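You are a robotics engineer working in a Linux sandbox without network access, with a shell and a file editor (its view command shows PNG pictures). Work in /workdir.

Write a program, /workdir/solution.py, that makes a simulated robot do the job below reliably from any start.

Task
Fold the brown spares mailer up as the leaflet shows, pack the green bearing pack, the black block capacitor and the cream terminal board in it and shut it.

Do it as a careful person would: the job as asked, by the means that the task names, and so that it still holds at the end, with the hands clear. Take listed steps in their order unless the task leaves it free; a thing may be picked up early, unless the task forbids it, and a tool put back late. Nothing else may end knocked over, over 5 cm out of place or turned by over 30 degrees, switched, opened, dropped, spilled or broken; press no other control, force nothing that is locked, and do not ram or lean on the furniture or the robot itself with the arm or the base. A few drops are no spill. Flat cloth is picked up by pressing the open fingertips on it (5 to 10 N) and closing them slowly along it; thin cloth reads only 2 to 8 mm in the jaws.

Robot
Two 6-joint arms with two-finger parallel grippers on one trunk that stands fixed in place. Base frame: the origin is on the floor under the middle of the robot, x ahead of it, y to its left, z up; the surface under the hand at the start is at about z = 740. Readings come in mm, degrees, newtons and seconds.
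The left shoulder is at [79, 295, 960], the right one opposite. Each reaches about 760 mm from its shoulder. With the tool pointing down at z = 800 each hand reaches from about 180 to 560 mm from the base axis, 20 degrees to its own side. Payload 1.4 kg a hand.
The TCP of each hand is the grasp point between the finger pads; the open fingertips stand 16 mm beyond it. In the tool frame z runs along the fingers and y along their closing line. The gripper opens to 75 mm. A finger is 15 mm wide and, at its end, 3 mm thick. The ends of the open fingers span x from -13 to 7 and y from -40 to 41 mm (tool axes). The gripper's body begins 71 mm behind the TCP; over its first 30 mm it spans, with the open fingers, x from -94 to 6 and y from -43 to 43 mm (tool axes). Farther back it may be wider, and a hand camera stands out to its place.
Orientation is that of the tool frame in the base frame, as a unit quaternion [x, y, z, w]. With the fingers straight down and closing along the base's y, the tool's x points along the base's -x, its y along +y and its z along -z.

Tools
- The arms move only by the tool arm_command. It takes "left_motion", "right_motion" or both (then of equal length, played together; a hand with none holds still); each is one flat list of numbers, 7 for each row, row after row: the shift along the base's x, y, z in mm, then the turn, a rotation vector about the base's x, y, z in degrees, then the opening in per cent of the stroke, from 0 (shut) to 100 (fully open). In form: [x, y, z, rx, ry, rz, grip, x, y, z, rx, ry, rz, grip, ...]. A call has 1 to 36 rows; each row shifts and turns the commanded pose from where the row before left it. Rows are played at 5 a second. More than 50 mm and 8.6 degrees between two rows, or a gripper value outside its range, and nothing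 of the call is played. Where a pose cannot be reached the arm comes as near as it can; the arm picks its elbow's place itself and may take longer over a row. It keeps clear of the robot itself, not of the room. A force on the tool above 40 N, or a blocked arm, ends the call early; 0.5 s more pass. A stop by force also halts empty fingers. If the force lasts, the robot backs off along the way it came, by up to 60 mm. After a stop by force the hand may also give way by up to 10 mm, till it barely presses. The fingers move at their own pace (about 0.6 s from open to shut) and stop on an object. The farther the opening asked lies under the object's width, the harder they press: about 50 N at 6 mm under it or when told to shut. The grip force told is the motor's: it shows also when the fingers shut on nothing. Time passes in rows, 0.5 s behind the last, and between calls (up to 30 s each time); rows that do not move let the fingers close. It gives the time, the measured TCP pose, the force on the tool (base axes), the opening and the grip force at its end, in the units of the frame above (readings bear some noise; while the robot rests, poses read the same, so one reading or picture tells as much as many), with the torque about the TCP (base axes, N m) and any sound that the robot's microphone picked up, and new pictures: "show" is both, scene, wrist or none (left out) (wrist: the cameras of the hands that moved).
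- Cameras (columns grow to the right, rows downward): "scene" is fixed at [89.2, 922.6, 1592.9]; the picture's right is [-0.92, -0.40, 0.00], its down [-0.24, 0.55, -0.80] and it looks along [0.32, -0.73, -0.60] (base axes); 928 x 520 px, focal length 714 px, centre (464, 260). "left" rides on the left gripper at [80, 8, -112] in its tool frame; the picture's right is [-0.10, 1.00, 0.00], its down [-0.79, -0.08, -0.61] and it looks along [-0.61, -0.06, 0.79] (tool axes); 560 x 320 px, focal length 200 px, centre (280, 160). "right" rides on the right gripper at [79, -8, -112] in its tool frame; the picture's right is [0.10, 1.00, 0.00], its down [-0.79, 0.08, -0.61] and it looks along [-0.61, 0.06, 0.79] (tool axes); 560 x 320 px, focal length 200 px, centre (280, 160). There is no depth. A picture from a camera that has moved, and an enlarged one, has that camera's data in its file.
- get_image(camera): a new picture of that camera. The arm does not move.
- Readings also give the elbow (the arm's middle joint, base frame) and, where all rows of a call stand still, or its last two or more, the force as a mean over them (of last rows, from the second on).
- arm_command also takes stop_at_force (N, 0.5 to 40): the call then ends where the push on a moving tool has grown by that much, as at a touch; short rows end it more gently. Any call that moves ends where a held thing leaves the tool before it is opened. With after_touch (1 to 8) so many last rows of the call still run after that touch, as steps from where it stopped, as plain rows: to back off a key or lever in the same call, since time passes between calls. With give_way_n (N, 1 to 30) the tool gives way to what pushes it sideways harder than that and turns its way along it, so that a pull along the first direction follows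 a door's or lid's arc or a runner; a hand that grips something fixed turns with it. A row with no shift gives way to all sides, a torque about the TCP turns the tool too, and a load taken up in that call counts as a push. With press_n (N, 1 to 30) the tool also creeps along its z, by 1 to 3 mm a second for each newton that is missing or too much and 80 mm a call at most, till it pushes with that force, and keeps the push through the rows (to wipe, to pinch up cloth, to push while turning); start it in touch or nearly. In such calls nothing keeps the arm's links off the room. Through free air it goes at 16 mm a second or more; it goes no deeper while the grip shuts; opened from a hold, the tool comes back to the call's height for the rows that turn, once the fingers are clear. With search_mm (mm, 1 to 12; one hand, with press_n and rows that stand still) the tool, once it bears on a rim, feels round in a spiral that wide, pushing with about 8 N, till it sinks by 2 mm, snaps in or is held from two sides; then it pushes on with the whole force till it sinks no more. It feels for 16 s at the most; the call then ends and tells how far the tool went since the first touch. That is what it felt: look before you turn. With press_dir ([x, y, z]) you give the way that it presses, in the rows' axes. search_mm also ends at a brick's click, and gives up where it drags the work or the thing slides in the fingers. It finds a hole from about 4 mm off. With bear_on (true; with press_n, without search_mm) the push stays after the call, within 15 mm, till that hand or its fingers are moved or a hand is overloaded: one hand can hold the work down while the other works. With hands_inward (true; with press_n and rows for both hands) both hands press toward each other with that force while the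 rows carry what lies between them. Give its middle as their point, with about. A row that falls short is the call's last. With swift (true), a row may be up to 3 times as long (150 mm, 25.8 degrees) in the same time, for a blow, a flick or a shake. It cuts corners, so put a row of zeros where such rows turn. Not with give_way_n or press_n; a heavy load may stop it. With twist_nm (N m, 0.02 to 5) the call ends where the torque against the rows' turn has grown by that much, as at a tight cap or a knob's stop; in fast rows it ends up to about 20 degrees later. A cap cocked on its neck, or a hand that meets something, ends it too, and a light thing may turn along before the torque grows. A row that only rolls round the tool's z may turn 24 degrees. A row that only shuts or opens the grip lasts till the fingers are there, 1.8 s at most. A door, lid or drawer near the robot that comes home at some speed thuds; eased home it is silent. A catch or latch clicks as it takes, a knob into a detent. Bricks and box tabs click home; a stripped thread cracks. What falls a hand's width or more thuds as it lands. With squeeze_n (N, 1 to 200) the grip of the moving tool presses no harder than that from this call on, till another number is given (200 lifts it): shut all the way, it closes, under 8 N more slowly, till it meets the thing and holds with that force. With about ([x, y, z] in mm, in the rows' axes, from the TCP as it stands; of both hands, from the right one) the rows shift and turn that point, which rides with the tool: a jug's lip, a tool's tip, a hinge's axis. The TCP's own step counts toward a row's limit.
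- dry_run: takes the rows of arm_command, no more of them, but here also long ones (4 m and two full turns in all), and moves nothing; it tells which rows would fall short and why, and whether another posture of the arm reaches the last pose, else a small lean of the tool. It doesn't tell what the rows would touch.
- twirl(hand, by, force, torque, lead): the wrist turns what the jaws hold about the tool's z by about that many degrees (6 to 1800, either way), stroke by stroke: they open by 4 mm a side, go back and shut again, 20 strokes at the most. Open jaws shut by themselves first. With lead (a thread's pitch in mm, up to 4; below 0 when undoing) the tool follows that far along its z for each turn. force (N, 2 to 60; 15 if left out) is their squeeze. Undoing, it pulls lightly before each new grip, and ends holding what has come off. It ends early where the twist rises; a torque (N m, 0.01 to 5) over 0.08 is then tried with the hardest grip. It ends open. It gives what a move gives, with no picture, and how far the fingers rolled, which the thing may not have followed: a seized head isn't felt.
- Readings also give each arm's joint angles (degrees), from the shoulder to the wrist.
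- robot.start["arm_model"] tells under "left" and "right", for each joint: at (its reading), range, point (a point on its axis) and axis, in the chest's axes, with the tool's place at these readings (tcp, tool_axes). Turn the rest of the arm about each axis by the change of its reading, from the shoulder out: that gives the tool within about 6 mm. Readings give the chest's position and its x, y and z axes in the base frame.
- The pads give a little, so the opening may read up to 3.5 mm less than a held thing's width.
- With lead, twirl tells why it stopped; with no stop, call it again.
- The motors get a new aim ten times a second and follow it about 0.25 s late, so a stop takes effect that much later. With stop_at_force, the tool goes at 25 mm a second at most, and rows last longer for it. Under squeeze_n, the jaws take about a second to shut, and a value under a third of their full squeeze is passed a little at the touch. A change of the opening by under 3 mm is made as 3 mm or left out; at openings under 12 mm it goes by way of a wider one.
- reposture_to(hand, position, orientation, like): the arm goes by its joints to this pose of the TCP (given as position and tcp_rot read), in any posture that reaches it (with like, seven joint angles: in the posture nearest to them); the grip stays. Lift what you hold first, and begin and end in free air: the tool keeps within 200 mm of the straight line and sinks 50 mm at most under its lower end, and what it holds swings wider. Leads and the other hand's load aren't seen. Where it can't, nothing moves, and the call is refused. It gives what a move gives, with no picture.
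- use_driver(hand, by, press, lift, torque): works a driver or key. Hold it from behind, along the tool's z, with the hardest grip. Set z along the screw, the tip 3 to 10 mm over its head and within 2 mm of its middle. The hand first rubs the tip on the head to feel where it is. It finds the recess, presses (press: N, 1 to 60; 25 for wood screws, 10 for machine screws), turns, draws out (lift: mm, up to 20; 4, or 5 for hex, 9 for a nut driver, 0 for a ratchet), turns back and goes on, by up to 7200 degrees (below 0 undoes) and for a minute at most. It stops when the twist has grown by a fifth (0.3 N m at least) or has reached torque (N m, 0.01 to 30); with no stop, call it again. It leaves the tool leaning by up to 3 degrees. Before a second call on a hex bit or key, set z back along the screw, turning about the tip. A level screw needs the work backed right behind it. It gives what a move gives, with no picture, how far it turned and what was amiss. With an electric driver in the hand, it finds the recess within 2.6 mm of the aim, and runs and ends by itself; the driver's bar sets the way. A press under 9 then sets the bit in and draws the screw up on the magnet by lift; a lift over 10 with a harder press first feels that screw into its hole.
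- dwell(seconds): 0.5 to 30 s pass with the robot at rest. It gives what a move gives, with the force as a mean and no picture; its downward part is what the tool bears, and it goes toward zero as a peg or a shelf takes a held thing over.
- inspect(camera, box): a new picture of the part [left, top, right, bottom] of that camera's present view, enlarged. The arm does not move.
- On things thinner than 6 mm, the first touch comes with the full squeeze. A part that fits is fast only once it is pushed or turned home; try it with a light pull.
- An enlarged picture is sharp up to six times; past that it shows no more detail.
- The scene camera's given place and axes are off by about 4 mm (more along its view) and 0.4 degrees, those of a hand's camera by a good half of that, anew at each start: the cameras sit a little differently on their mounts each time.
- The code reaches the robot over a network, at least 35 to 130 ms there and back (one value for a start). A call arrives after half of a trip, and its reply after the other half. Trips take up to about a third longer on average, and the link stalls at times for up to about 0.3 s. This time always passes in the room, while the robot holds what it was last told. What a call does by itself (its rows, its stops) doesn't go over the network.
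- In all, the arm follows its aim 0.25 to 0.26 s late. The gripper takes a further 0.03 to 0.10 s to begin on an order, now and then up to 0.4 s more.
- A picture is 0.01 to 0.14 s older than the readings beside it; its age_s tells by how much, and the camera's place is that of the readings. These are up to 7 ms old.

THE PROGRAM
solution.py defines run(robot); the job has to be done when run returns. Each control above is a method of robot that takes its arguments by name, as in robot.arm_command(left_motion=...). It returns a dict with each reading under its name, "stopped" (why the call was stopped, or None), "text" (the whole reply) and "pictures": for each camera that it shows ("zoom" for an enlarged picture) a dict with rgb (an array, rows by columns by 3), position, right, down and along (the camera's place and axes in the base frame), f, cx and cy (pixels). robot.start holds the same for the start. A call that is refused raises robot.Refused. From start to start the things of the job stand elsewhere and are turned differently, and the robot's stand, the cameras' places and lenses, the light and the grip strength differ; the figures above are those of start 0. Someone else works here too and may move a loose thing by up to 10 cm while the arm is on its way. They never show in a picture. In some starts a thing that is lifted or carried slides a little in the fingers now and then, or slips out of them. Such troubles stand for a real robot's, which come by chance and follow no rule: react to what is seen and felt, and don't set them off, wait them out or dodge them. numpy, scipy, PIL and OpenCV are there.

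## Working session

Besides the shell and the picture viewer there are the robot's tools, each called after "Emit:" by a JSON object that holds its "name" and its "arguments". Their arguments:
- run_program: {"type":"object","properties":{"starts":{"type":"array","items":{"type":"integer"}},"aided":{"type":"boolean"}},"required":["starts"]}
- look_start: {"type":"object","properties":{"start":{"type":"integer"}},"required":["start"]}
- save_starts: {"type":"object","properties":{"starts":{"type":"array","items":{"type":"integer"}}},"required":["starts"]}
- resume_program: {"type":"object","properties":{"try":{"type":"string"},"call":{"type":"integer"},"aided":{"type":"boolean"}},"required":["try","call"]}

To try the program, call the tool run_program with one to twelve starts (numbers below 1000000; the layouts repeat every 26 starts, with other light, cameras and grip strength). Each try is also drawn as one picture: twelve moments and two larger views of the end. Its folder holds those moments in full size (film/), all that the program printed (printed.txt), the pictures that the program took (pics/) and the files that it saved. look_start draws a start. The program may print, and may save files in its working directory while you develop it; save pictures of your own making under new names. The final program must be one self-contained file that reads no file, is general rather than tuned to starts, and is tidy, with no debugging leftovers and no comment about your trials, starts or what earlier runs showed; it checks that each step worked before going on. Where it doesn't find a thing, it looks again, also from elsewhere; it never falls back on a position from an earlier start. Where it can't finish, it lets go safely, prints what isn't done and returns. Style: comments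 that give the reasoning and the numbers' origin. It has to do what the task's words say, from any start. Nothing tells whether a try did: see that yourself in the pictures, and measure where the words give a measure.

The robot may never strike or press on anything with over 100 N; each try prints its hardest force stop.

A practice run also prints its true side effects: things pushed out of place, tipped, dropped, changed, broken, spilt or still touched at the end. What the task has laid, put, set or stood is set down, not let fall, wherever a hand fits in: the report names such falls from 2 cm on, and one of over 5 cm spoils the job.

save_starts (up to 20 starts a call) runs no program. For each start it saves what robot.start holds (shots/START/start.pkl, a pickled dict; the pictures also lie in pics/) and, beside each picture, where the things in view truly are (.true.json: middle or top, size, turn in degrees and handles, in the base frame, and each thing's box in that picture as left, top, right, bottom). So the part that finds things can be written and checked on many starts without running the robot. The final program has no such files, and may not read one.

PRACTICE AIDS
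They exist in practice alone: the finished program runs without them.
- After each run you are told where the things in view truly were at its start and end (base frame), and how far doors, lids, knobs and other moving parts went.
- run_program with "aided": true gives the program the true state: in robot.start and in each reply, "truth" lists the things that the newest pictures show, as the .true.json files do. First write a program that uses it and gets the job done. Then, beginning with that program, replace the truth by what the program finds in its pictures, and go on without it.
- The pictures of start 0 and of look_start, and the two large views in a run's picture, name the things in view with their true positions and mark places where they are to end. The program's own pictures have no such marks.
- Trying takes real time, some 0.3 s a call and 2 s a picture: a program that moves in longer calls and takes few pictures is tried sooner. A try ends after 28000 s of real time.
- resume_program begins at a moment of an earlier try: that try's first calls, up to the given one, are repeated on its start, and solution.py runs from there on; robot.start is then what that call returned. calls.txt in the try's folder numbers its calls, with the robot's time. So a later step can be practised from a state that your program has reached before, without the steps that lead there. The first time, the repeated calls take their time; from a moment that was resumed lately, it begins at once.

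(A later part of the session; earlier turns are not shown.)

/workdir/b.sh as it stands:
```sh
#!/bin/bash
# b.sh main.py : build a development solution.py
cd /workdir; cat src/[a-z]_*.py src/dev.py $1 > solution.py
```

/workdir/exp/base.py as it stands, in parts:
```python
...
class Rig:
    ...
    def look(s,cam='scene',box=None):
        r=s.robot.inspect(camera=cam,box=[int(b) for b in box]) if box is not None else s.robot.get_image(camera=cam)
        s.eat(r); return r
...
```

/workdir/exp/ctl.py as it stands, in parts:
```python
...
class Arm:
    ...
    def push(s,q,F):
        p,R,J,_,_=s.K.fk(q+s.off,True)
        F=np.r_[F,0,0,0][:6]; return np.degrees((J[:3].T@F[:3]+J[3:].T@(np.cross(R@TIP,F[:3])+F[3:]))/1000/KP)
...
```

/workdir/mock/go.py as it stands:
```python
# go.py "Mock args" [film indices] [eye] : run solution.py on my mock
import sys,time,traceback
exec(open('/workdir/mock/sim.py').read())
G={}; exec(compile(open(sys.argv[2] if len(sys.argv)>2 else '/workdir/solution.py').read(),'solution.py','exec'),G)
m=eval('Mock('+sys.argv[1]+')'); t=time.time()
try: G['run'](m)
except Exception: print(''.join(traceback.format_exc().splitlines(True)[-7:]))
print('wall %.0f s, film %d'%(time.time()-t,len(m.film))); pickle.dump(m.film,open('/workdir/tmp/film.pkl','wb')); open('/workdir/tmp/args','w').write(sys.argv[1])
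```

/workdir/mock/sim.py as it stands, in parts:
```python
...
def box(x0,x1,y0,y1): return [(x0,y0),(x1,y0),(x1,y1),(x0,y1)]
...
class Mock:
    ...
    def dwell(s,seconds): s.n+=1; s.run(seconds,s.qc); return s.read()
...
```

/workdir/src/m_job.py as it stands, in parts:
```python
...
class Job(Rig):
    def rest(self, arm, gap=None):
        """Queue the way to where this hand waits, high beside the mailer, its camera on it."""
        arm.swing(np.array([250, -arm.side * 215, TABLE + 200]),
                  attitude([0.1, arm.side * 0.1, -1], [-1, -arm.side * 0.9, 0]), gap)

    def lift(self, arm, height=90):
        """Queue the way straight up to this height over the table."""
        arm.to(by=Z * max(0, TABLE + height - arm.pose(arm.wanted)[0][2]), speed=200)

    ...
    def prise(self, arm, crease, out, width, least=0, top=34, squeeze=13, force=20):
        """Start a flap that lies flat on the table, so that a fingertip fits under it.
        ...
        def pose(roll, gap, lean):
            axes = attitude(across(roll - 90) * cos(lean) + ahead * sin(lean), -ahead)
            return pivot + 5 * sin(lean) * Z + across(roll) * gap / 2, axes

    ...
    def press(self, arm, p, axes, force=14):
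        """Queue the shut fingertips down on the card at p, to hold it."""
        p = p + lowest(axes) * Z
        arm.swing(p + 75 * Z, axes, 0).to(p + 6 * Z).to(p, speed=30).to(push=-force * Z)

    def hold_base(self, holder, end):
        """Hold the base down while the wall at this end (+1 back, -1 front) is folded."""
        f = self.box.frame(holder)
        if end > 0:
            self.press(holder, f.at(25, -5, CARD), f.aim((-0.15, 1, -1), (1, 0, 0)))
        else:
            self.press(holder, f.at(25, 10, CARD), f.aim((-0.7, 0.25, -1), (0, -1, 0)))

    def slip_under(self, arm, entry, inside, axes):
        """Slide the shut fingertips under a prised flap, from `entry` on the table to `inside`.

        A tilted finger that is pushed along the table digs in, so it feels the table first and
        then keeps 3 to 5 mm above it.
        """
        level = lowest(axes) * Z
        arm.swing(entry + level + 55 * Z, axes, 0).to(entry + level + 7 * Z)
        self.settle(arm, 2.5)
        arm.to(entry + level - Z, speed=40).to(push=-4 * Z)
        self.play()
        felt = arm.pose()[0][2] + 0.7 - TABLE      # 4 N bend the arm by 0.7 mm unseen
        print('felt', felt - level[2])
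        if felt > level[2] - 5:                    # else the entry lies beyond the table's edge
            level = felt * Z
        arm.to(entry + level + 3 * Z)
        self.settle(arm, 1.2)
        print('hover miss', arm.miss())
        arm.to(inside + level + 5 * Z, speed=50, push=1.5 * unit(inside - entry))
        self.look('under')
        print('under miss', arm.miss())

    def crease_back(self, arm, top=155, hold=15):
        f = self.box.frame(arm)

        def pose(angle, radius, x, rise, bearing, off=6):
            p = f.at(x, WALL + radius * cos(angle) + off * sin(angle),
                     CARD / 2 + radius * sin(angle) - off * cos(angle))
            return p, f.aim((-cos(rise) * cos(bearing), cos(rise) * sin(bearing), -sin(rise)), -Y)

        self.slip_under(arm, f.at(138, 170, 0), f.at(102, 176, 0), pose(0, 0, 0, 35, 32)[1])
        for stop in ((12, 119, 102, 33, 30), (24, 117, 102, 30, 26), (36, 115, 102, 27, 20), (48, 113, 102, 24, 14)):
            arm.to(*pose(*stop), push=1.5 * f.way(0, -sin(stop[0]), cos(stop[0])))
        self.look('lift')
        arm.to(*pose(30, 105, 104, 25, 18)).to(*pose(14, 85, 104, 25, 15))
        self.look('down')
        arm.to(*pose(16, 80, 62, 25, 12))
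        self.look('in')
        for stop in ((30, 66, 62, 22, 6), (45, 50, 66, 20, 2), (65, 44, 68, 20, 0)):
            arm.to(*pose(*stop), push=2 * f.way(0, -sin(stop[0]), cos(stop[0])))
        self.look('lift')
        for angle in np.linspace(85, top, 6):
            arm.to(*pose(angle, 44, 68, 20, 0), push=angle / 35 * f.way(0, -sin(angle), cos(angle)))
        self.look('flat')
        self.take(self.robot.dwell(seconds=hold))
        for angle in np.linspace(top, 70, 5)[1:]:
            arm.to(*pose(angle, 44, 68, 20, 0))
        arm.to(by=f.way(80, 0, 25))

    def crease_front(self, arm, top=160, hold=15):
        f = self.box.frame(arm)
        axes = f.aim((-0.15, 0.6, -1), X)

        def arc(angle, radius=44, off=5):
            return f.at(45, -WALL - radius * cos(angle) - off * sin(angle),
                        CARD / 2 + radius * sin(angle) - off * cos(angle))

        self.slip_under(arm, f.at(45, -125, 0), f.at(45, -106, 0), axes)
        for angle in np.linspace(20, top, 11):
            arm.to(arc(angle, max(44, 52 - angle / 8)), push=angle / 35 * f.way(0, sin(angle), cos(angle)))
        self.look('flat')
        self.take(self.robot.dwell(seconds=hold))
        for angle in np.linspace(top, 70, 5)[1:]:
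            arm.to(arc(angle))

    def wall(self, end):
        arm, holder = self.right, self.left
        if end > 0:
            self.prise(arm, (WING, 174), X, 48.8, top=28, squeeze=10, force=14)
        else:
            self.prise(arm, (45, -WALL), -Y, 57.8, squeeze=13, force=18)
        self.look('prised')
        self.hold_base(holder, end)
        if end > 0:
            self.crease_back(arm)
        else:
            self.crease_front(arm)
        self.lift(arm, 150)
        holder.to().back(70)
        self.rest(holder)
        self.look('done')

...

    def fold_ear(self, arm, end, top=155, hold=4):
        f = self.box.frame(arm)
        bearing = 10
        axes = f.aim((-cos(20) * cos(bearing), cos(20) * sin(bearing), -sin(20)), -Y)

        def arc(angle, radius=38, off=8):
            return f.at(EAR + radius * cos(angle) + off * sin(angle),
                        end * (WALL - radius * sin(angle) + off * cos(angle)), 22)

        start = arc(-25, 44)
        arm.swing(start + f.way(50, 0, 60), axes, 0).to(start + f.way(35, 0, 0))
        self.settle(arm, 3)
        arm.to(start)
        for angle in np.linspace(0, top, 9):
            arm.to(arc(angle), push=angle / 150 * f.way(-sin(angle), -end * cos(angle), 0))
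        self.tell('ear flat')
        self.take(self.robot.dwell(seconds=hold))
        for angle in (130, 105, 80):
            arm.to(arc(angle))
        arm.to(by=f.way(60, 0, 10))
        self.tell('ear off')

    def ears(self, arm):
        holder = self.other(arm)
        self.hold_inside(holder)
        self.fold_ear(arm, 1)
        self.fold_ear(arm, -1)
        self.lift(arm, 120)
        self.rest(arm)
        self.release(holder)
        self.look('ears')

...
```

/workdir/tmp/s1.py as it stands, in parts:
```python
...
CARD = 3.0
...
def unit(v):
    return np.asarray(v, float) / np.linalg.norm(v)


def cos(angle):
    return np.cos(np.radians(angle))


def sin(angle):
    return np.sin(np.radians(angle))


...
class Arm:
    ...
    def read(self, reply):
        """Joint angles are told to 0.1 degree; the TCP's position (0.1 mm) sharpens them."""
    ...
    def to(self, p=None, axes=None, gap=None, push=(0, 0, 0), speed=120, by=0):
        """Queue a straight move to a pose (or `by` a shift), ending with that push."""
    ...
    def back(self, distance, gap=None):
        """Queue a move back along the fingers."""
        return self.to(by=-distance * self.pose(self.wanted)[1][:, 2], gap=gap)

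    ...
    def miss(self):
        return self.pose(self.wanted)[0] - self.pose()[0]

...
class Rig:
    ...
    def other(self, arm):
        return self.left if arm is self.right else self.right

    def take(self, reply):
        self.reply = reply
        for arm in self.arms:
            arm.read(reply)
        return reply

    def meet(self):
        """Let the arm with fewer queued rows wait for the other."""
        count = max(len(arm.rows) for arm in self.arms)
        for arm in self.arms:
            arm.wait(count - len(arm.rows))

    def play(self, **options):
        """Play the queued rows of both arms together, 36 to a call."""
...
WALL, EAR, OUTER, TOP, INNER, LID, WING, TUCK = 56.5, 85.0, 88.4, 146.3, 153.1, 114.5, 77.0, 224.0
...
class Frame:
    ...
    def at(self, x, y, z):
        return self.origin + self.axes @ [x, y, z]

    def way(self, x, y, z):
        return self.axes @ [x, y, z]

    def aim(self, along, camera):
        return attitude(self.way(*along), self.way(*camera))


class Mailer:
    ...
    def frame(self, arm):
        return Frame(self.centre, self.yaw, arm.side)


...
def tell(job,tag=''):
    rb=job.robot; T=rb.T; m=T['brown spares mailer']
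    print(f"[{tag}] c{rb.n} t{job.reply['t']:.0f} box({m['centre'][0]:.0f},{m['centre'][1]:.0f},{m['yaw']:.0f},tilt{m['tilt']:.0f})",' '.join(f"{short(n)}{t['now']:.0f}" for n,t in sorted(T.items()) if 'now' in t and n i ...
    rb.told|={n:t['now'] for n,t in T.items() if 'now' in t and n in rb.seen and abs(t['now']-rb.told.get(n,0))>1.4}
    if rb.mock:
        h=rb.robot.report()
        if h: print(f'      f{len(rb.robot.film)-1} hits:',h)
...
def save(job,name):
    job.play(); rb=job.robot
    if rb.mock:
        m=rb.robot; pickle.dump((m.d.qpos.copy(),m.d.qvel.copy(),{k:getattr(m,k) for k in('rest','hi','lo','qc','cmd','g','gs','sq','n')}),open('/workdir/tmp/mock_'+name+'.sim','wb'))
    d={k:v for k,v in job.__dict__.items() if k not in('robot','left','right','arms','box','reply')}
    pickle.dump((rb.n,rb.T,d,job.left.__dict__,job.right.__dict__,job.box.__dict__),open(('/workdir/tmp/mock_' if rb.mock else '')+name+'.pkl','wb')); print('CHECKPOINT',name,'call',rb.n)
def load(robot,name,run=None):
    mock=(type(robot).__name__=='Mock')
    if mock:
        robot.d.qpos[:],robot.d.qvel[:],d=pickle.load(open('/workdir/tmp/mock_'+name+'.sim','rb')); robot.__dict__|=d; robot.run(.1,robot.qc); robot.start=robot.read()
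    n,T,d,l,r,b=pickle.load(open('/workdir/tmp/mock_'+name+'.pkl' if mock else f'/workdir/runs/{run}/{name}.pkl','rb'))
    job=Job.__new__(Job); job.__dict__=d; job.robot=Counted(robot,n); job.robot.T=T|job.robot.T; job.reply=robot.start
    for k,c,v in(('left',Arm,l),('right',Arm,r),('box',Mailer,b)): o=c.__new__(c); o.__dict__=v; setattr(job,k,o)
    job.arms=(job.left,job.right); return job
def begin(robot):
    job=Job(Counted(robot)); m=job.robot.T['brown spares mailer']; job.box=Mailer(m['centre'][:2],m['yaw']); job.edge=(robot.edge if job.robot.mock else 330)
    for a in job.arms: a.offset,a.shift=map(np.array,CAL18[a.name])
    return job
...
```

Emit:
{"name": "resume_program", "arguments": {"try": "028_start18", "call": 18, "aided": true}}

```text
start 18: the program ran to its end; ended at 155 s after 57 calls; force stops 0; side effects: none; picture: runs/031_start18/film.png
truly, at the start (base frame, mm): brown spares mailer middle [469.0, -72.0, 741.0], turned -87.0 degrees; green bearing pack middle [523.0, 262.0, 749.0], turned -70.0 degrees; brown spares mailer inside top [473.0, -72.0, 743.0], turned -87.0 degrees; black block capacitor middle [696.0, 104.0, 750.0], turned 13.0 degrees; cream terminal board middle [407.0, -386.0, 751.0], turned -152.0 degrees; brown spares mailer right front ear middle [391.0, -186.0, 741.0], turned to -0.0 degrees (shut 90.0, open 0.0); brown spares mailer front wall middle [384.0, -76.0, 741.0], turned to 0.0 degrees (shut 90.0, open 0.0); brown spares mailer right outer wall middle [475.0, -189.0, 741.0], turned to -0.0 degrees (shut 90.0, open 0.0); brown spares mailer left front ear middle [380.0, 33.0, 741.0], turned to -0.0 degrees (shut 90.0, open 0.0); brown spares mailer right wall top middle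 [477.0, -222.0, 741.0], turned to 0.0 degrees (shut 90.0, open 0.0); brown spares mailer right inner wall middle [478.0, -254.0, 741.0], turned to 0.0 degrees (shut 90.0, open 0.0); brown spares mailer left outer wall middle [463.0, 45.0, 741.0], turned to -0.0 degrees (shut 90.0, open 0.0); brown spares mailer right back ear middle [559.0, -178.0, 741.0], turned to 0.0 degrees (shut 90.0, open 0.0); brown spares mailer back wall middle [555.0, -68.0, 741.0], turned to -0.0 degrees (shut 90.0, open 0.0); brown spares mailer left wall top middle [462.0, 78.0, 741.0], turned to 0.0 degrees (shut 90.0, open 0.0); brown spares mailer left inner wall middle [460.0, 109.0, 741.0], turned to 0.0 degrees (shut 90.0, open 0.0)
truly, at the end (base frame, mm): brown spares mailer middle [417.0, -6.0, 745.0], turned -86.0 degrees; green bearing pack middle [523.0, 263.0, 749.0], turned -70.0 degrees; brown spares mailer inside top [421.0, -5.0, 746.0], turned -86.0 degrees; black block capacitor middle [697.0, 124.0, 750.0], turned -4.0 degrees; cream terminal board middle [407.0, -386.0, 751.0], turned -152.0 degrees; brown spares mailer front wall middle [360.0, -10.0, 776.0], turned to 84.1 degrees (shut 90.0, open 0.0); brown spares mailer right front ear middle [368.0, -119.0, 775.0], turned to -0.5 degrees (shut 90.0, open 0.0); brown spares mailer right outer wall middle [426.0, -123.0, 745.0], turned to 0.0 degrees (shut 90.0, open 0.0); brown spares mailer left front ear middle [351.0, 100.0, 775.0], turned to -0.5 degrees (shut 90.0, open 0.0); brown spares mailer right wall top middle [429.0, -155.0, 745.0], turned to -0.0 degrees (shut 90.0, open 0.0); brown spares mailer right inner wall middle [431.0, -187.0, 745.0], turned to 0.0 degrees (shut 90.0, open 0.0); brown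 spares mailer back wall middle [503.0, 1.0, 742.0], turned to 3.9 degrees (shut 90.0, open 0.0); brown spares mailer left outer wall middle [408.0, 112.0, 745.0], turned to 0.0 degrees (shut 90.0, open 0.0); brown spares mailer right back ear middle [509.0, -109.0, 742.0], turned to 0.2 degrees (shut 90.0, open 0.0); brown spares mailer left inner wall middle [403.0, 176.0, 745.0], turned to 0.1 degrees (shut 90.0, open 0.0); brown spares mailer left wall top middle [406.0, 144.0, 745.0], turned to -0.1 degrees (shut 90.0, open 0.0)
truly, parts that move: brown spares mailer right front ear turns from 90 (shut) to 0 (open) degrees: -0 at the start, -12.8 to 0.1 on the way, -0.5 at the end; brown spares mailer front wall turns from 90 (shut) to 0 (open) degrees: 0 at the start, 0 to 140.9 on the way, 84.1 at the end; brown spares mailer right outer wall turns from 90 (shut) to 0 (open) degrees: -0 at the start, -0 to 0.3 on the way, 0 at the end; brown spares mailer left front ear turns from 90 (shut) to 0 (open) degrees: -0 at the start, -12.8 to 0.3 on the way, -0.5 at the end; brown spares mailer right wall top turns from 90 (shut) to 0 (open) degrees: 0 at the start, 0 to 0.1 on the way, -0 at the end; brown spares mailer right inner wall turns from 90 (shut) to 0 (open) degrees: 0 at the start, 0 to 0.1 on the way, 0 at the end; brown spares mailer left outer wall turns from 90 (shut) to 0 (open) degrees: -0 at the start, -0 to 0.2 on the way, 0 at the end; brown spares mailer right back ear turns from 90 (shut) to 0 (open) degrees: 0 at the start, 0 to 0.2 on the way, 0.2 at the end
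lean 30
gap 65.1 miss [4.6 1.1 3.8]
[rolled] c26 t57 box(408,-7,-88,tilt0) RLW12
gap 47.2
[prised] c28 t61 box(408,-7,-88,tilt0) 
felt -2.0480788020357634
hover miss [-0.1  1.1  0.7]
[under] c37 t73 box(409,-6,-87,tilt0) RLW27
under miss [-2.7  5.  -1.1]
[lift] c39 t75 box(409,-6,-87,tilt0) BW22 lid8 RLW45
[down] c41 t77 box(409,-6,-87,tilt0) BW3 lid-1 RLW16
[in] c43 t78 box(409,-6,-87,tilt0) 
[lift] c45 t80 box(409,-6,-87,tilt0) 
[flat] c47 t82 box(409,-6,-87,tilt0) 
[done] c50 t102 box(409,-6,-87,tilt0) 
CHECKPOINT back call 50
lean 5
gap 68.2 miss [0.4 0.6 1.7]
[rolled] c58 t116 box(413,-5,-87,tilt0) FW38
gap 54.2
[prised] c60 t119 box(413,-5,-87,tilt0) FW14
felt -10.686083919120497
hover miss [-0.3 -0.9 -0.6]
[under] c70 t132 box(414,-5,-87,tilt0) FW12
under miss [6.  0.8 1.4]
[flat] c72 t135 box(416,-5,-86,tilt0) FW139 LFE-7 RFE-7
[done] c75 t155 box(417,-6,-86,tilt3) FW84 LFE-0 RFE-0
CHECKPOINT walls call 75
```

```bash
cd /workdir; python3 - <<'E'
s=open('src/m_job.py').read()
a=s.index("        self.slip_under(arm, f.at(138, 170, 0)"); b=s.index("    def crease_front")
s=s[:a]+"""        self.slip_under(arm, f.at(137, 160, 0), f.at(92, 156, 0), pose(0, 0, 0, 35, 26)[1])
        for stop in ((14, 99, 92, 31, 24), (28, 98, 92, 27, 18), (42, 97, 92, 24, 12), (56, 96, 92, 22, 6), (70, 95, 92, 22, 0)):
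            arm.to(*pose(*stop), push=2 * f.way(0, -sin(stop[0]), cos(stop[0])))
        self.look('lift')
        arm.to(*pose(45, 92, 96, 24, 5)).to(*pose(30, 80, 100, 25, 8)).to(*pose(16, 66, 100, 27, 8))
        self.look('down')
        arm.to(*pose(17, 62, 64, 27, 8))
        self.look('in')
        for stop in ((30, 52, 64, 25, 5), (48, 46, 66, 24, 2), (66, 44, 68, 24, 0)):
            arm.to(*pose(*stop), push=2 * f.way(0, -sin(stop[0]), cos(stop[0])))
        self.look('lift')
        for angle in np.linspace(85, top, 6):
            arm.to(*pose(angle, 44, 68, 24, 0), push=angle / 30 * f.way(0, -sin(angle), cos(angle)))
        self.look('flat')
        print('flat miss', arm.miss())
        self.take(self.robot.dwell(seconds=hold))
        for angle in np.linspace(top, 70, 5)[1:]:
            arm.to(*pose(angle, 44, 68, 24, 0))
        arm.to(by=f.way(80, 0, 25))

"""+s[b:]
s=s.replace("""        self.look('flat')
        self.take(self.robot.dwell(seconds=hold))
        for angle in np.linspace(top, 70, 5)[1:]:
            arm.to(arc(angle))""","""        self.look('flat')
        print('flat miss', arm.miss())
        self.take(self.robot.dwell(seconds=hold))
        for angle in np.linspace(top, 70, 5)[1:]:
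            arm.to(arc(angle))""")
s=s.replace("arm.to(arc(angle, max(44, 52 - angle / 8)), push=angle / 35","arm.to(arc(angle, max(44, 52 - angle / 8)), push=angle / 30")
s=s.replace("""        self.lift(arm, 150)
        holder.to().back(70)""","""        self.lift(arm, 150)
        self.play()
        holder.to().back(70)""")
s=s.replace("self.prise(arm, (WING, 174), X, 48.8, top=28, squeeze=10, force=14)","self.prise(arm, (WING, 174), X, 48.8, top=30, squeeze=12, force=15)")
open('src/m_job.py','w').write(s)
E
cat > t/a.py <<'E'
def run(robot):
    job=load(robot,'placed','028_start18')
    job.wall(1); save(job,'back'); job.wall(-1); save(job,'walls'); job.ears(job.right); job.ears(job.left); save(job,'ears')
E
./b.sh t/a.py
```

```text
(no output)
```

Emit:
{"name": "resume_program", "arguments": {"try": "028_start18", "call": 18, "aided": true}}

```text
start 18: the program crashed; ended at 125 s after 45 calls; force stops 0; side effects: sp box right dust is still touched; picture: runs/032_start18/film.png
truly, at the start (base frame, mm): brown spares mailer middle [469.0, -72.0, 741.0], turned -87.0 degrees; green bearing pack middle [523.0, 262.0, 749.0], turned -70.0 degrees; brown spares mailer inside top [473.0, -72.0, 743.0], turned -87.0 degrees; black block capacitor middle [696.0, 104.0, 750.0], turned 13.0 degrees; cream terminal board middle [407.0, -386.0, 751.0], turned -152.0 degrees; brown spares mailer right front ear middle [391.0, -186.0, 741.0], turned to -0.0 degrees (shut 90.0, open 0.0); brown spares mailer front wall middle [384.0, -76.0, 741.0], turned to 0.0 degrees (shut 90.0, open 0.0); brown spares mailer right outer wall middle [475.0, -189.0, 741.0], turned to -0.0 degrees (shut 90.0, open 0.0); brown spares mailer left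 front ear middle [380.0, 33.0, 741.0], turned to -0.0 degrees (shut 90.0, open 0.0); brown spares mailer right wall top middle [477.0, -222.0, 741.0], turned to 0.0 degrees (shut 90.0, open 0.0); brown spares mailer right inner wall middle [478.0, -254.0, 741.0], turned to 0.0 degrees (shut 90.0, open 0.0); brown spares mailer left outer wall middle [463.0, 45.0, 741.0], turned to -0.0 degrees (shut 90.0, open 0.0); brown spares mailer right back ear middle [559.0, -178.0, 741.0], turned to 0.0 degrees (shut 90.0, open 0.0); brown spares mailer back wall middle [555.0, -68.0, 741.0], turned to -0.0 degrees (shut 90.0, open 0.0); brown spares mailer left wall top middle [462.0, 78.0, 741.0], turned to 0.0 degrees (shut 90.0, open 0.0); brown spares mailer left inner wall middle [460.0, 109.0, 741.0], turned to 0.0 degrees (shut 90.0, open 0.0)
truly, at the end (base frame, mm): brown spares mailer middle [346.0, 240.0, 743.0], turned -133.0 degrees; green bearing pack middle [523.0, 263.0, 749.0], turned -70.0 degrees; brown spares mailer inside top [348.0, 237.0, 745.0], turned -133.0 degrees; black block capacitor middle [697.0, 124.0, 750.0], turned -4.0 degrees; cream terminal board middle [407.0, -386.0, 751.0], turned -152.0 degrees; brown spares mailer right lid wing middle [317.0, 120.0, 842.0], turned to -32.8 degrees (shut 90.0, open 0.0); brown spares mailer right back ear middle [303.0, 125.0, 763.0], turned to -4.4 degrees (shut 90.0, open 0.0); brown spares mailer lid middle [373.0, 197.0, 855.0], turned to -38.9 degrees (shut 90.0, open 0.0); brown spares mailer tuck flap middle [391.0, 168.0, 926.0], turned to -26.8 degrees (shut 90.0, open 0.0); brown spares mailer right inner wall middle [223.0, 108.0, 722.0], turned to 0.1 degrees (shut 90.0, open 0.0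); brown spares mailer right wall top middle [244.0, 131.0, 726.0], turned to -0.2 degrees (shut 90.0, open 0.0); brown spares mailer right outer wall middle [266.0, 155.0, 729.0], turned to -0.1 degrees (shut 90.0, open 0.0); brown spares mailer back wall middle [376.0, 206.0, 776.0], turned to 106.1 degrees (shut 90.0, open 0.0); brown spares mailer right front ear middle [211.0, 218.0, 721.0], turned to 0.7 degrees (shut 90.0, open 0.0); brown spares mailer left lid wing middle [440.0, 268.0, 867.0], turned to 0.1 degrees (shut 90.0, open 0.0); brown spares mailer front wall middle [285.0, 298.0, 733.0], turned to 0.1 degrees (shut 90.0, open 0.0)
truly, parts that move: brown spares mailer right front ear turns from 90 (shut) to 0 (open) degrees: -0 at the start, -0 to 1.2 on the way, 0.7 at the end; brown spares mailer front wall turns from 90 (shut) to 0 (open) degrees: 0 at the start, 0 to 0.1 on the way, 0.1 at the end; brown spares mailer right outer wall turns from 90 (shut) to 0 (open) degrees: -0 at the start, -0.1 to 2 on the way, -0.1 at the end; brown spares mailer left front ear turns from 90 (shut) to 0 (open) degrees: -0 at the start, -0 to 0.3 on the way, 0.3 at the end; brown spares mailer right wall top turns from 90 (shut) to 0 (open) degrees: 0 at the start, -0.3 to 0.1 on the way, -0.2 at the end; brown spares mailer right inner wall turns from 90 (shut) to 0 (open) degrees: 0 at the start, 0 to 0.4 on the way, 0.1 at the end; brown spares mailer left outer wall turns from 90 (shut) to 0 (open) degrees: -0 at the start, -0 to 0.2 on the way, 0 at the end; brown spares mailer right back ear turns from 90 (shut) to 0 (open) degrees: 0 at the start, -12.3 to 1.3 on the way, -4.4 at the end
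lean 30
gap 66.1 miss [2.2 0.1 4.3]
[rolled] c26 t57 box(408,-7,-88,tilt0) RLW15
gap 51.1
[prised] c28 t60 box(408,-7,-88,tilt0) 
felt -2.1664324048184485
hover miss [ 0.6 -0.7  0.2]
[under] c37 t72 box(408,-6,-88,tilt0) RLW34
under miss [-2.1  4.9  0.7]
[lift] c39 t74 box(408,-6,-88,tilt0) BW54 lid6 RLW37
[down] c41 t76 box(408,-6,-88,tilt0) BW21 lid1 RLW17
[in] c43 t78 box(408,-6,-88,tilt0) RLW25
[lift] c45 t79 box(408,-6,-88,tilt0) BW61 RLW17
[flat] c47 t81 box(408,-6,-88,tilt0) BW135 lid-11
flat miss [-10.4  -0.6  -5.9]
[done] c51 t104 box(408,-6,-88,tilt0) BW78 lid-0
CHECKPOINT back call 51
lean 5
gap 63.0 miss [ 0.1 -0.5  1.6]
[rolled] c59 t118 box(389,128,-86,tilt0) BW143 lid-42 RBE-12 RLW20
gap 59.1
[prised] c61 t122 box(360,125,-116,tilt0) BW97 lid-12 RBE-4 RLW18
  !! 62 right hand out of reach, approached as far as the arm can: row 3 (row 3: the arm would meet the other arm; short by 6.0 mm and 1.0 degrees)
  !! 62 the right forearm leant on something, up to 20 N
  !! 63 right hand out of reach, approached as far as the arm can: row 3 (row 3: the arm would meet the robot's body; short by 16.0 mm and 1.0 degrees)
  !! 63 the right forearm leant on something, up to 34 N
  !! 63 stopped in row 4 (right hand): the arm was blocked (hand on something outside); the commanded pose is now the measured one
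Traceback (most recent call last):
  File "solution.py", line 778, in run
    job.wall(1); save(job,'back'); job.wall(-1); save(job,'walls'); job.ears(job.right); job.ears(job.left); save(job,'ears')
                                   ~~~~~~~~^^^^
  File "solution.py", line 635, in wall
    self.crease_front(arm)
    ~~~~~~~~~~~~~~~~~^^^^^
  File "solution.py", line 615, in crease_front
    self.slip_under(arm, f.at(45, -125, 0), f.at(45, -106, 0), axes)
    ~~~~~~~~~~~~~~~^^^^^^^^^^^^^^^^^^^^^^^^^^^^^^^^^^^^^^^^^^^^^^^^^
  File "solution.py", line 565, in slip_under
    self.settle(arm, 2.5)
    ~~~~~~~~~~~^^^^^^^^^^
  File "solution.py", line 310, in settle
    self.play()
    ~~~~~~~~~^^
  File "solution.py", line 300, in play
    raise Stopped(reply["stopped"])
<run_path>.Stopped: stopped in row 4 (right hand): the arm was blocked (hand on something outside); the commanded pose is now the measured one
```

```bash
cd /workdir; python3 - <<'E'
s=open('src/m_job.py').read()
a=s.index("    def hold_base(self"); b=s.index("    def slip_under")
s=s[:a]+'''    def hold(self, holder, x, y, along, camera):
        f = self.box.frame(holder)
        self.press(holder, f.at(x, y, CARD), f.aim(along, camera))

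    def release(self, arm):
        """Queue both hands away from the mailer, the holding one last."""
        holder = self.other(arm)
        self.lift(arm, 130)
        self.meet()
        self.rest(arm)
        holder.to().back(90)
        self.rest(holder)

'''+s[b:]
a=s.index("    def wall(self"); b=s.index("    def fold_ear")
s=s[:a]+'''    def walls(self):
        arm, holder = self.right, self.left
        self.prise(arm, (45, -WALL), -Y, 57.8, squeeze=13, force=18)
        self.look('prised')
        self.prise(arm, (WING, 174), X, 48.8, top=30, squeeze=12, force=15)
        self.look('prised')
        self.back_wall()
        self.front_wall()

    def back_wall(self):
        self.hold(self.left, 25, -3, (-0.15, 0.85, -1), X)
        self.crease_back(self.right)
        self.release(self.right)
        self.look('back done')

    def front_wall(self):
        self.hold(self.left, 45, 10, (-0.7, 0.16, -1), X)
        self.crease_front(self.right)
        self.release(self.right)
        self.look('front done')

    def hold_inside(self, holder):
        self.hold(holder, 28, -12, (-0.3, 0.55, -1), -Y)

'''+s[b:]
s=s.replace("""        self.lift(arm, 120)
        self.rest(arm)
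        self.release(holder)
""","""        self.release(arm)
""").replace("""        self.rest(arm)
        self.release(holder)
""","""        self.release(arm)
""")
s=s.replace("axes = f.aim((-0.15, 0.6, -1), X)","axes = f.aim((-0.45, 0.6, -1), X)").replace("f.at(45, -WALL - radius","f.at(58, -WALL - radius").replace("f.at(45, -125, 0), f.at(45, -106, 0)","f.at(58, -125, 0), f.at(58, -106, 0)")
s=s.replace("def crease_back(self, arm, top=155","def crease_back(self, arm, top=163").replace("def crease_front(self, arm, top=160","def crease_front(self, arm, top=165")
open('src/m_job.py','w').write(s)
E
cat > t/c.py <<'E'
def run(robot):
    job=begin(robot); job.rest(job.left); job.rest(job.right); job.play(); job.back_wall(); job.front_wall(); job.ears(job.right)
E
cat src/[a-z]_*.py src/dev.py t/c.py > tmp/s1.py;  OMP_NUM_THREADS=1 timeout 500 python3 mock/go.py "blank=(405,-7,-88),edge=330,angles={'front wall':15,'right lid wing':15}" tmp/s1.py
```

```text
felt 0.3938475049952954
hover miss [ 0.2  0.1 -0.4]
[under] c5 t10 box(405,-7,-88,tilt0) FW15 RLW40
      f42 hits: base/Ltip 14, Rlid wing/Rtip 2, Rtip/table 4
under miss [1.4 1.4 1.9]
[lift] c6 t12 box(405,-7,-88,tilt0) BW59 lid17 RLW28
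      f49 hits: base/Ltip 25, Rlid wing/Rtip 3
[down] c7 t13 box(405,-7,-88,tilt0) BW21 lid2 RLW16
      f55 hits: base/Ltip 23, Rlid wing/Rtip 2
[in] c8 t14 box(405,-7,-88,tilt0) BW17 lid-0 RLW32
      f58 hits: back wall/Rtip 1, base/Ltip 15, Rfinger/Rlid wing 3
[lift] c9 t15 box(405,-7,-88,tilt0) BW61 lid-8 RLW20
      f62 hits: back wall/Rtip 12, base/Ltip 16, lid/Rtip 1, Rfinger/Rlid wing 2, Rlid wing/Rtip 10
[flat] c10 t17 box(403,-6,-88,tilt0) BW136 LBE-3 lid-19 RBE-3 RLW17 tuck-8
      f69 hits: back wall/Rtip 20, base/Ltip 22, Lwrist/tuck 7, Rlid wing/Rtip 18
flat miss [ -9.2   2.4 -18.4]
[back done] c12 t39 box(403,-6,-88,tilt0) BW70 LBE-0 lid-6 RBE-0 tuck-3
      f101 hits: back wall/Rtip 9, base/Ltip 17, Lwrist/tuck 3
felt 0.915249352727034
hover miss [0.2 0.5 0.2]
[under] c16 t45 box(403,-6,-88,tilt0) FW9
      f128 hits: base/Ltip 23, front wall/Rtip 3, Rmotor5/stand 7
under miss [ 8.5 -0.6  4.2]
[flat] c17 t48 box(424,-3,-79,tilt0) FW-0
      f140 hits: base/Ltip 49, front wall/Rtip 29
flat miss [65.4 18.6 38.9]
[front done] c19 t68 box(425,-3,-78,tilt0) FW12
      f167 hits: base/Ltip 32, front wall/Rtip 9, Rtip/table 20
    self.rest(arm)
    ~~~~~~~~~^^^^^
  File "solution.py", line 663, in fold_ear
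    for angle in np.linspace(0, top, 9):
  File "solution.py", line 209, in swing
    raise OutOfReach(f"the {self.name} hand can't reach {np.round(p)}")
OutOfReach: the right hand can't reach [ 541. -154.  822.]

wall 63 s, film 168
```

```bash
cd /workdir; python3 - <<'E'
s=open('src/m_job.py').read()
a=s.index("        arm.to(*pose(45, 92, 96, 24, 5))"); b=s.index("        self.look('flat')")
s=s[:a]+"""        arm.to(*pose(45, 92, 96, 24, 5)).to(*pose(28, 86, 100, 25, 8)).to(*pose(14, 78, 100, 27, 10))
        self.look('down')
        arm.to(*pose(15, 76, 62, 27, 10))
        self.look('in')
        for stop in ((30, 74, 62, 25, 6), (48, 73, 64, 23, 0), (66, 72, 66, 22, -5), (84, 70, 66, 22, -8), (88, 42, 66, 22, -8)):
            arm.to(*pose(*stop), push=2 * f.way(0, -sin(stop[0]), cos(stop[0])))
        self.look('lift')
        for angle in np.linspace(100, top, 5):
            arm.to(*pose(angle, 42, 66, 24, 0), push=angle / 30 * f.way(0, -sin(angle), cos(angle)))
"""+s[b:]
s=s.replace("""        for angle in np.linspace(top, 70, 5)[1:]:
            arm.to(*pose(angle, 44, 68, 24, 0))
        arm.to(by=f.way(80, 0, 25))""","""        for angle in np.linspace(top, 68, 5)[1:]:
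            arm.to(*pose(angle, 40, 66, 22, 0))
        arm.to(by=f.way(85, 0, 15))""")
s=s.replace("axes = f.aim((-0.45, 0.6, -1), X)","axes = f.aim((-0.2, 0.52, -1), X)").replace("f.at(58, -WALL - radius","f.at(62, -WALL - radius").replace("f.at(58, -125, 0), f.at(58, -106, 0), axes)","f.at(62, -121, 0), f.at(62, -107, 0), axes, 2)")
s=s.replace("def slip_under(self, arm, entry, inside, axes):","def slip_under(self, arm, entry, inside, axes, hover=3):")
s=s.replace("arm.to(entry + level + 3 * Z)","arm.to(entry + level + hover * Z)").replace("arm.to(inside + level + 5 * Z, speed=50","arm.to(inside + level + (hover + np.linalg.norm(inside - entry) / 20) * Z, speed=50")
s=s.replace("max(44, 52 - angle / 8)","max(44, 55 - angle / 6)")
s=s.replace("start + f.way(50, 0, 60), axes, 0","start + f.way(45, 0, 35), axes, 0")
open('src/m_job.py','w').write(s)
E
cat src/[a-z]_*.py src/dev.py t/c.py > tmp/s1.py;  OMP_NUM_THREADS=1 timeout 500 python3 mock/go.py "blank=(405,-7,-88),edge=330,angles={'front wall':15,'right lid wing':15}" tmp/s1.py
```

```text
felt 0.3938475049952954
hover miss [ 0.2  0.1 -0.4]
[under] c5 t10 box(405,-7,-88,tilt0) FW15 RLW40
      f42 hits: base/Ltip 14, Rlid wing/Rtip 2, Rtip/table 4
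under miss [1.4 1.4 1.9]
[lift] c6 t12 box(404,-7,-88,tilt0) BW58 lid18 RLW29
      f49 hits: base/Ltip 27, Rlid wing/Rtip 2
[down] c7 t13 box(404,-6,-88,tilt0) BW21 lid3 RLW16
      f55 hits: base/Ltip 16, Rlid wing/Rtip 2
[in] c8 t14 box(404,-6,-88,tilt0) BW13 lid-0 RLW37
      f58 hits: base/Ltip 29, Rfinger/Rlid wing 4, Rlid wing/Rtip 1
[lift] c9 t16 box(401,-4,-88,tilt0) BW77 lid6 RLW17
      f65 hits: back wall/Rtip 10, base/Ltip 30, lid/Rtip 11, Rfinger/Rlid wing 4, Rlid wing/Rtip 3
[flat] c10 t18 box(400,-4,-89,tilt0) BW135 lid-18 tuck-8
      f72 hits: back wall/Rtip 9, base/Ltip 26, Lwrist/tuck 7
flat miss [ -6.8  -0.7 -17.5]
[back done] c12 t39 box(400,-4,-89,tilt0) BW69 lid-5 tuck-2
      f103 hits: back wall/Rtip 8, base/Ltip 18, Lwrist/tuck 4
felt -6.2635460899489654
hover miss [0.  0.1 0.1]
[under] c18 t47 box(400,-4,-89,tilt0) FW10
      f134 hits: base/Ltip 25, front wall/Rtip 3
under miss [ 6.3 -2.   2.2]
[flat] c19 t50 box(404,-3,-87,tilt0) FW129
      f146 hits: base/Ltip 55, front wall/Rtip 10, Lbody/Rbody 39, Lbody/Rfinger 33
flat miss [ 11.4  -6.  -18.6]
[front done] c21 t70 box(404,-3,-87,tilt0) FW70
      f173 hits: base/Ltip 36, front wall/Rtip 7, Lbody/Rbody 21, Lbody/Rfinger 5
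[ear flat] c23 t77 box(404,-3,-87,tilt0) BW66 RBE145
      f204 hits: base/Ltip 16, Rback ear/Rtip 3
[ear off] c25 t83 box(404,-3,-87,tilt0) BW69 RBE71
      f212 hits: base/Ltip 17, Rback ear/Rtip 3
[ear flat] c27 t87 box(404,-3,-87,tilt0) RFE141
      f230 hits: base/Ltip 26, Rfront ear/Rtip 3
[ear off] c29 t93 box(404,-3,-87,tilt0) RFE69
      f238 hits: base/Ltip 17, Rfront ear/Rtip 3
[ears] c30 t97 box(404,-3,-87,tilt0) 
      f258 hits: base/Ltip 16
wall 74 s, film 259
```

```bash
cd /workdir; python3 - <<'E'
s=open('src/m_job.py').read()
a=s.index("    def crease_front(self"); b=s.index("    def walls(self")
s=s[:a]+'''    def crease_front(self, arm, top=152, hold=12):
        f = self.box.frame(arm)

        def pose(angle, off=5):
            radius = max(44, 55 - angle / 6)
            p = f.at(62, -WALL - radius * cos(angle) - off * sin(angle),
                     CARD / 2 + radius * sin(angle) - off * cos(angle))
            return p, f.aim((-np.interp(angle, [30, 100], [0.2, 0.7]), 0.52, -1), X)

        self.slip_under(arm, f.at(62, -121, 0), f.at(62, -109, 0), pose(0)[1], 2)
        for angle in np.linspace(20, top, 11):
            arm.to(*pose(angle), push=angle / 30 * f.way(0, sin(angle), cos(angle)))
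        self.insist(arm, hold)
        for angle in np.linspace(top, 70, 5)[1:]:
            arm.to(*pose(angle))

    def insist(self, arm, seconds):
        """Push harder till the fingertips are where they are wanted, and stay: a crease that is
        held takes more set."""
        self.play()
        for _ in range(3):
            way = unit(arm.push[:3])
            short = arm.miss() @ way
            print('short', short, 'push', arm.push[:3])
            if short < 2.5:
                break
            arm.to(push=arm.push[:3] + way * min(3, 0.3 * short))
            self.play()
        self.look('flat')
        self.take(self.robot.dwell(seconds=seconds))

'''+s[b:]
s=s.replace("""        self.look('flat')
        print('flat miss', arm.miss())
        self.take(self.robot.dwell(seconds=hold))
""","""        self.insist(arm, hold)
""").replace("def crease_back(self, arm, top=163, hold=15)","def crease_back(self, arm, top=152, hold=12)")
s=s.replace("""        self.tell('ear flat')
        self.take(self.robot.dwell(seconds=hold))
""","""        self.insist(arm, hold)
""").replace("self.tell(","self.look(")
open('src/m_job.py','w').write(s)
E
cat > t/a.py <<'E'
def run(robot):
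    job=load(robot,'placed','028_start18')
    job.walls(); save(job,'walls'); job.ears(job.right); job.ears(job.left); save(job,'ears')
E
./b.sh t/a.py
```

```text
(no output)
```

Emit:
{"name": "resume_program", "arguments": {"try": "028_start18", "call": 18, "aided": true}}

```text
start 18: the program crashed; ended at 149 s after 53 calls; force stops 0; side effects: none; picture: runs/033_start18/film.png
truly, at the start (base frame, mm): brown spares mailer middle [469.0, -72.0, 741.0], turned -87.0 degrees; green bearing pack middle [523.0, 262.0, 749.0], turned -70.0 degrees; brown spares mailer inside top [473.0, -72.0, 743.0], turned -87.0 degrees; black block capacitor middle [696.0, 104.0, 750.0], turned 13.0 degrees; cream terminal board middle [407.0, -386.0, 751.0], turned -152.0 degrees; brown spares mailer right front ear middle [391.0, -186.0, 741.0], turned to -0.0 degrees (shut 90.0, open 0.0); brown spares mailer front wall middle [384.0, -76.0, 741.0], turned to 0.0 degrees (shut 90.0, open 0.0); brown spares mailer right outer wall middle [475.0, -189.0, 741.0], turned to -0.0 degrees (shut 90.0, open 0.0); brown spares mailer left front ear middle [380.0, 33.0, 741.0], turned to -0.0 degrees (shut 90.0, open 0.0); brown spares mailer right wall top middle [477.0, -222.0, 741.0], turned to 0.0 degrees (shut 90.0, open 0.0); brown spares mailer right inner wall middle [478.0, -254.0, 741.0], turned to 0.0 degrees (shut 90.0, open 0.0); brown spares mailer left outer wall middle [463.0, 45.0, 741.0], turned to -0.0 degrees (shut 90.0, open 0.0); brown spares mailer right back ear middle [559.0, -178.0, 741.0], turned to 0.0 degrees (shut 90.0, open 0.0); brown spares mailer back wall middle [555.0, -68.0, 741.0], turned to -0.0 degrees (shut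 90.0, open 0.0); brown spares mailer left wall top middle [462.0, 78.0, 741.0], turned to 0.0 degrees (shut 90.0, open 0.0); brown spares mailer left inner wall middle [460.0, 109.0, 741.0], turned to 0.0 degrees (shut 90.0, open 0.0)
truly, at the end (base frame, mm): brown spares mailer middle [434.0, -4.0, 741.0], turned -75.0 degrees; green bearing pack middle [523.0, 263.0, 749.0], turned -70.0 degrees; brown spares mailer inside top [437.0, -3.0, 743.0], turned -75.0 degrees; black block capacitor middle [697.0, 124.0, 750.0], turned -4.0 degrees; cream terminal board middle [407.0, -386.0, 751.0], turned -152.0 degrees; brown spares mailer left front ear middle [325.0, 81.0, 750.0], turned to 0.3 degrees (shut 90.0, open 0.0); brown spares mailer left inner wall middle [387.0, 171.0, 742.0], turned to 0.0 degrees (shut 90.0, open 0.0); brown spares mailer right front ear middle [381.0, -132.0, 750.0], turned to 0.0 degrees (shut 90.0, open 0.0); brown spares mailer left wall top middle [395.0, 140.0, 742.0], turned to -0.1 degrees (shut 90.0, open 0.0); brown spares mailer left outer wall middle [404.0, 109.0, 742.0], turned to 0.5 degrees (shut 90.0, open 0.0); brown spares mailer left lid wing middle [494.0, 113.0, 850.0], turned to 0.1 degrees (shut 90.0, open 0.0); brown spares mailer front wall middle [352.0, -26.0, 750.0], turned to 17.5 degrees (shut 90.0, open 0.0); brown spares mailer left back ear middle [469.0, 118.0, 768.0], turned to -9.7 degrees (shut 90.0, open 0.0); brown spares mailer right wall top middle [472.0, -149.0, 742.0], turned to 0.0 degrees (shut 90.0, open 0.0); brown spares mailer right inner wall middle [480.0, -180.0, 742.0], turned to 0.0 degrees (shut 90.0, open 0.0); brown spares mailer right outer wall middle [463.0, -118.0, 742.0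], turned to 0.2 degrees (shut 90.0, open 0.0)
truly, parts that move: brown spares mailer right front ear turns from 90 (shut) to 0 (open) degrees: -0 at the start, -0 to 0.1 on the way, 0 at the end; brown spares mailer front wall turns from 90 (shut) to 0 (open) degrees: 0 at the start, 0 to 36.7 on the way, 17.5 at the end; brown spares mailer right outer wall turns from 90 (shut) to 0 (open) degrees: -0 at the start, -0 to 0.3 on the way, 0.2 at the end; brown spares mailer left front ear turns from 90 (shut) to 0 (open) degrees: -0 at the start, -0 to 0.3 on the way, 0.3 at the end; brown spares mailer right wall top turns from 90 (shut) to 0 (open) degrees: 0 at the start, 0 to 0.1 on the way, 0 at the end; brown spares mailer right inner wall turns from 90 (shut) to 0 (open) degrees: 0 at the start, 0 to 0.1 on the way, 0 at the end; brown spares mailer left outer wall turns from 90 (shut) to 0 (open) degrees: -0 at the start, -0 to 0.8 on the way, 0.5 at the end; brown spares mailer right back ear turns from 90 (shut) to 0 (open) degrees: 0 at the start, -18 to 0.4 on the way, -18 at the end
lean 5
gap 70.3 miss [ 0.4 -1.   2. ]
[rolled] c25 t56 box(413,-7,-89,tilt0) FW37
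gap 54.2
[prised] c27 t60 box(413,-7,-89,tilt0) FW15
lean 30
gap 65.5 miss [3.  1.4 4.5]
[rolled] c32 t71 box(412,-6,-89,tilt0) RLW15
gap 44.4
[prised] c34 t74 box(412,-6,-89,tilt0) 
felt -2.264817478701713
hover miss [0.4 0.7 0.8]
[under] c41 t85 box(412,-6,-88,tilt0) RLW33
under miss [0.5 3.3 1.6]
[lift] c43 t87 box(412,-5,-88,tilt0) BW54 lid6 RLW39
[down] c45 t89 box(412,-5,-88,tilt0) BW21 lid0 RLW18
[in] c47 t90 box(413,-5,-88,tilt0) RLW27
[lift] c49 t92 box(416,-2,-85,tilt0) BW88 RLW19
short 15.40542209801474 push [-2.4 -0.  -4.5]
short 13.079373714539592 push [-3.8 -0.1 -7.1]
short 8.720782161504921 push [-5.2 -0.1 -9.8]
[flat] c54 t97 box(416,-2,-85,tilt0) BW144 LBE-19 lid-25 RBE-18 RLW17
  !! 56 the left forearm leant on something, up to 6 N
[back done] c57 t117 box(416,-2,-85,tilt0) 
felt -7.683372798451307
hover miss [-0.  -2.2 -0.8]
[under] c66 t128 box(416,-2,-85,tilt0) BW82 FW11 LBE-10 lid-11
under miss [ 3.2 -1.1  1.6]
short 0.49082306635480916 push [ 2.4  0.2 -4.5]
[flat] c68 t131 box(433,-4,-75,tilt0) BW79 FW13
[front done] c71 t149 box(434,-4,-75,tilt0) FW18
CHECKPOINT walls call 71
Traceback (most recent call last):
  File "solution.py", line 789, in run
    job.walls(); save(job,'walls'); job.ears(job.right); job.ears(job.left); save(job,'ears')
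                                    ~~~~~~~~^^^^^^^^^^^
  File "solution.py", line 689, in ears
    self.fold_ear(arm, 1)
    ~~~~~~~~~~~~~^^^^^^^^
  File "solution.py", line 675, in fold_ear
    arm.swing(start + f.way(45, 0, 35), axes, 0).to(start + f.way(35, 0, 0))
    ~~~~~~~~~^^^^^^^^^^^^^^^^^^^^^^^^^^^^^^^^^^^
  File "solution.py", line 209, in swing
    raise OutOfReach(f"the {self.name} hand can't reach {np.round(p)}")
<run_path>.OutOfReach: the right hand can't reach [ 557. -144.  797.]
```

```bash
cd /workdir; python3 - <<'E'
s=open('src/m_job.py').read()
a=s.index("    def crease_front(self"); b=s.index("    def insist(self")
s=s[:a]+'''    def crease_front(self, arm, top=140, hold=18):
        f = self.box.frame(arm)

        def axes(angle):
            return f.aim((-np.interp(angle, [30, 100], [0.2, 0.7]), np.interp(angle, [20, 75], [0.52, 0.85]), -1), X)

        def arc(angle, radius=44, off=5):
            return f.at(62, -WALL - radius * cos(angle) - off * sin(angle),
                        CARD / 2 + radius * sin(angle) - off * cos(angle))

        self.slip_under(arm, f.at(62, -121, 0), f.at(62, -112, 0), axes(0), 1.5, 0)
        for angle, y, z in ((20, -111.5, 9), (32, -107.5, 20), (45, -99, 31), (60, -87, 41), (75, -74, 45)):
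            arm.to(f.at(62, y, z), axes(angle), push=2 * f.way(0, cos(angle + 10), sin(angle + 10) if angle < 50 else 0.5), speed=60)
            if angle in (32, 75): self.look('lift'); print(arm.miss())
        for angle in np.linspace(90, top, 5):
            arm.to(arc(angle), axes(angle), push=angle / 28 * f.way(0, sin(angle), cos(angle)))
        self.insist(arm, hold)
        for angle in np.linspace(top, 70, 5)[1:]:
            arm.to(arc(angle))

'''+s[b:]
s=s.replace("axes, hover=3):","axes, hover=3, drag=1.5):").replace("push=1.5 * unit(inside - entry))","push=drag * unit(inside - entry))")
s=s.replace("def crease_back(self, arm, top=152, hold=12)","def crease_back(self, arm, top=142, hold=18)")
s=s.replace("start = arc(-25, 44)","start = arc(-32, 44)")
open('src/m_job.py','w').write(s)
E
./b.sh t/a.py; cat > t/c.py <<'E'
def run(robot):
    job=begin(robot); job.rest(job.left); job.rest(job.right); job.play(); job.front_wall()
E
cat src/[a-z]_*.py src/dev.py t/c.py > tmp/s1.py;  export OMP_NUM_THREADS=1; (timeout 500 python3 mock/go.py "blank=(405,-7,-88),edge=330,angles={'front wall':12,'back wall':82,'lid':-10}" tmp/s1.py > tmp/o1.txt &) ; timeout 500 python3 mock/go.py "blank=(400,7,-92),edge=230,angles={'front wall':15,'back wall':82,'lid':-10}" tmp/s1.py; sleep 3; cat tmp/o1.txt
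```

```text
felt 0.44036244287493687
hover miss [ 0.1  0.5 -0. ]
[under] c5 t9 box(400,7,-92,tilt0) BW81 FW15 lid-10
      f35 hits: base/Ltip 16, Rtip/table 5
under miss [0.2 0.4 0.1]
[lift] c6 t10 box(400,7,-92,tilt0) FW33
      f38 hits: base/Ltip 17, front wall/Rtip 5
[-3.5  0.2 -2.1]
[lift] c7 t11 box(402,7,-91,tilt0) FW60
      f45 hits: base/Ltip 27, front wall/Rtip 4
[ 7.1 -0.9  4.1]
short -3.505795856784698 push [ 3.2 -0.1 -3.8]
[flat] c8 t13 box(418,7,-84,tilt0) FW65
      f51 hits: base/Ltip 43, front wall/Rfinger 4, front wall/Rtip 12
[front done] c10 t37 box(418,8,-84,tilt0) FW38
      f80 hits: base/Ltip 29, front wall/Rfinger 2, front wall/Rtip 2
wall 56 s, film 81
felt -6.37444632787234
hover miss [0.1 0.1 0. ]
[under] c7 t10 box(405,-7,-88,tilt0) BW81 FW11 lid-10
      f38 hits: base/Ltip 17, front wall/Rtip 9
under miss [ 1.  -1.2  0.3]
[lift] c8 t11 box(405,-7,-88,tilt0) FW30
      f41 hits: base/Ltip 17, front wall/Rtip 3
[-1.3 -1.3 -1.5]
[lift] c9 t13 box(406,-7,-87,tilt0) FW60
      f48 hits: base/Ltip 25, front wall/Rtip 5
[ 7.1 -1.1  4.6]
short 1.2806191557864395 push [ 3.2  0.1 -3.8]
[flat] c10 t14 box(410,-7,-86,tilt0) FW130
      f54 hits: base/Ltip 37, front wall/Rtip 8
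[front done] c12 t38 box(410,-7,-86,tilt0) FW70
      f82 hits: base/Ltip 17, front wall/Rtip 8
wall 38 s, film 83
```

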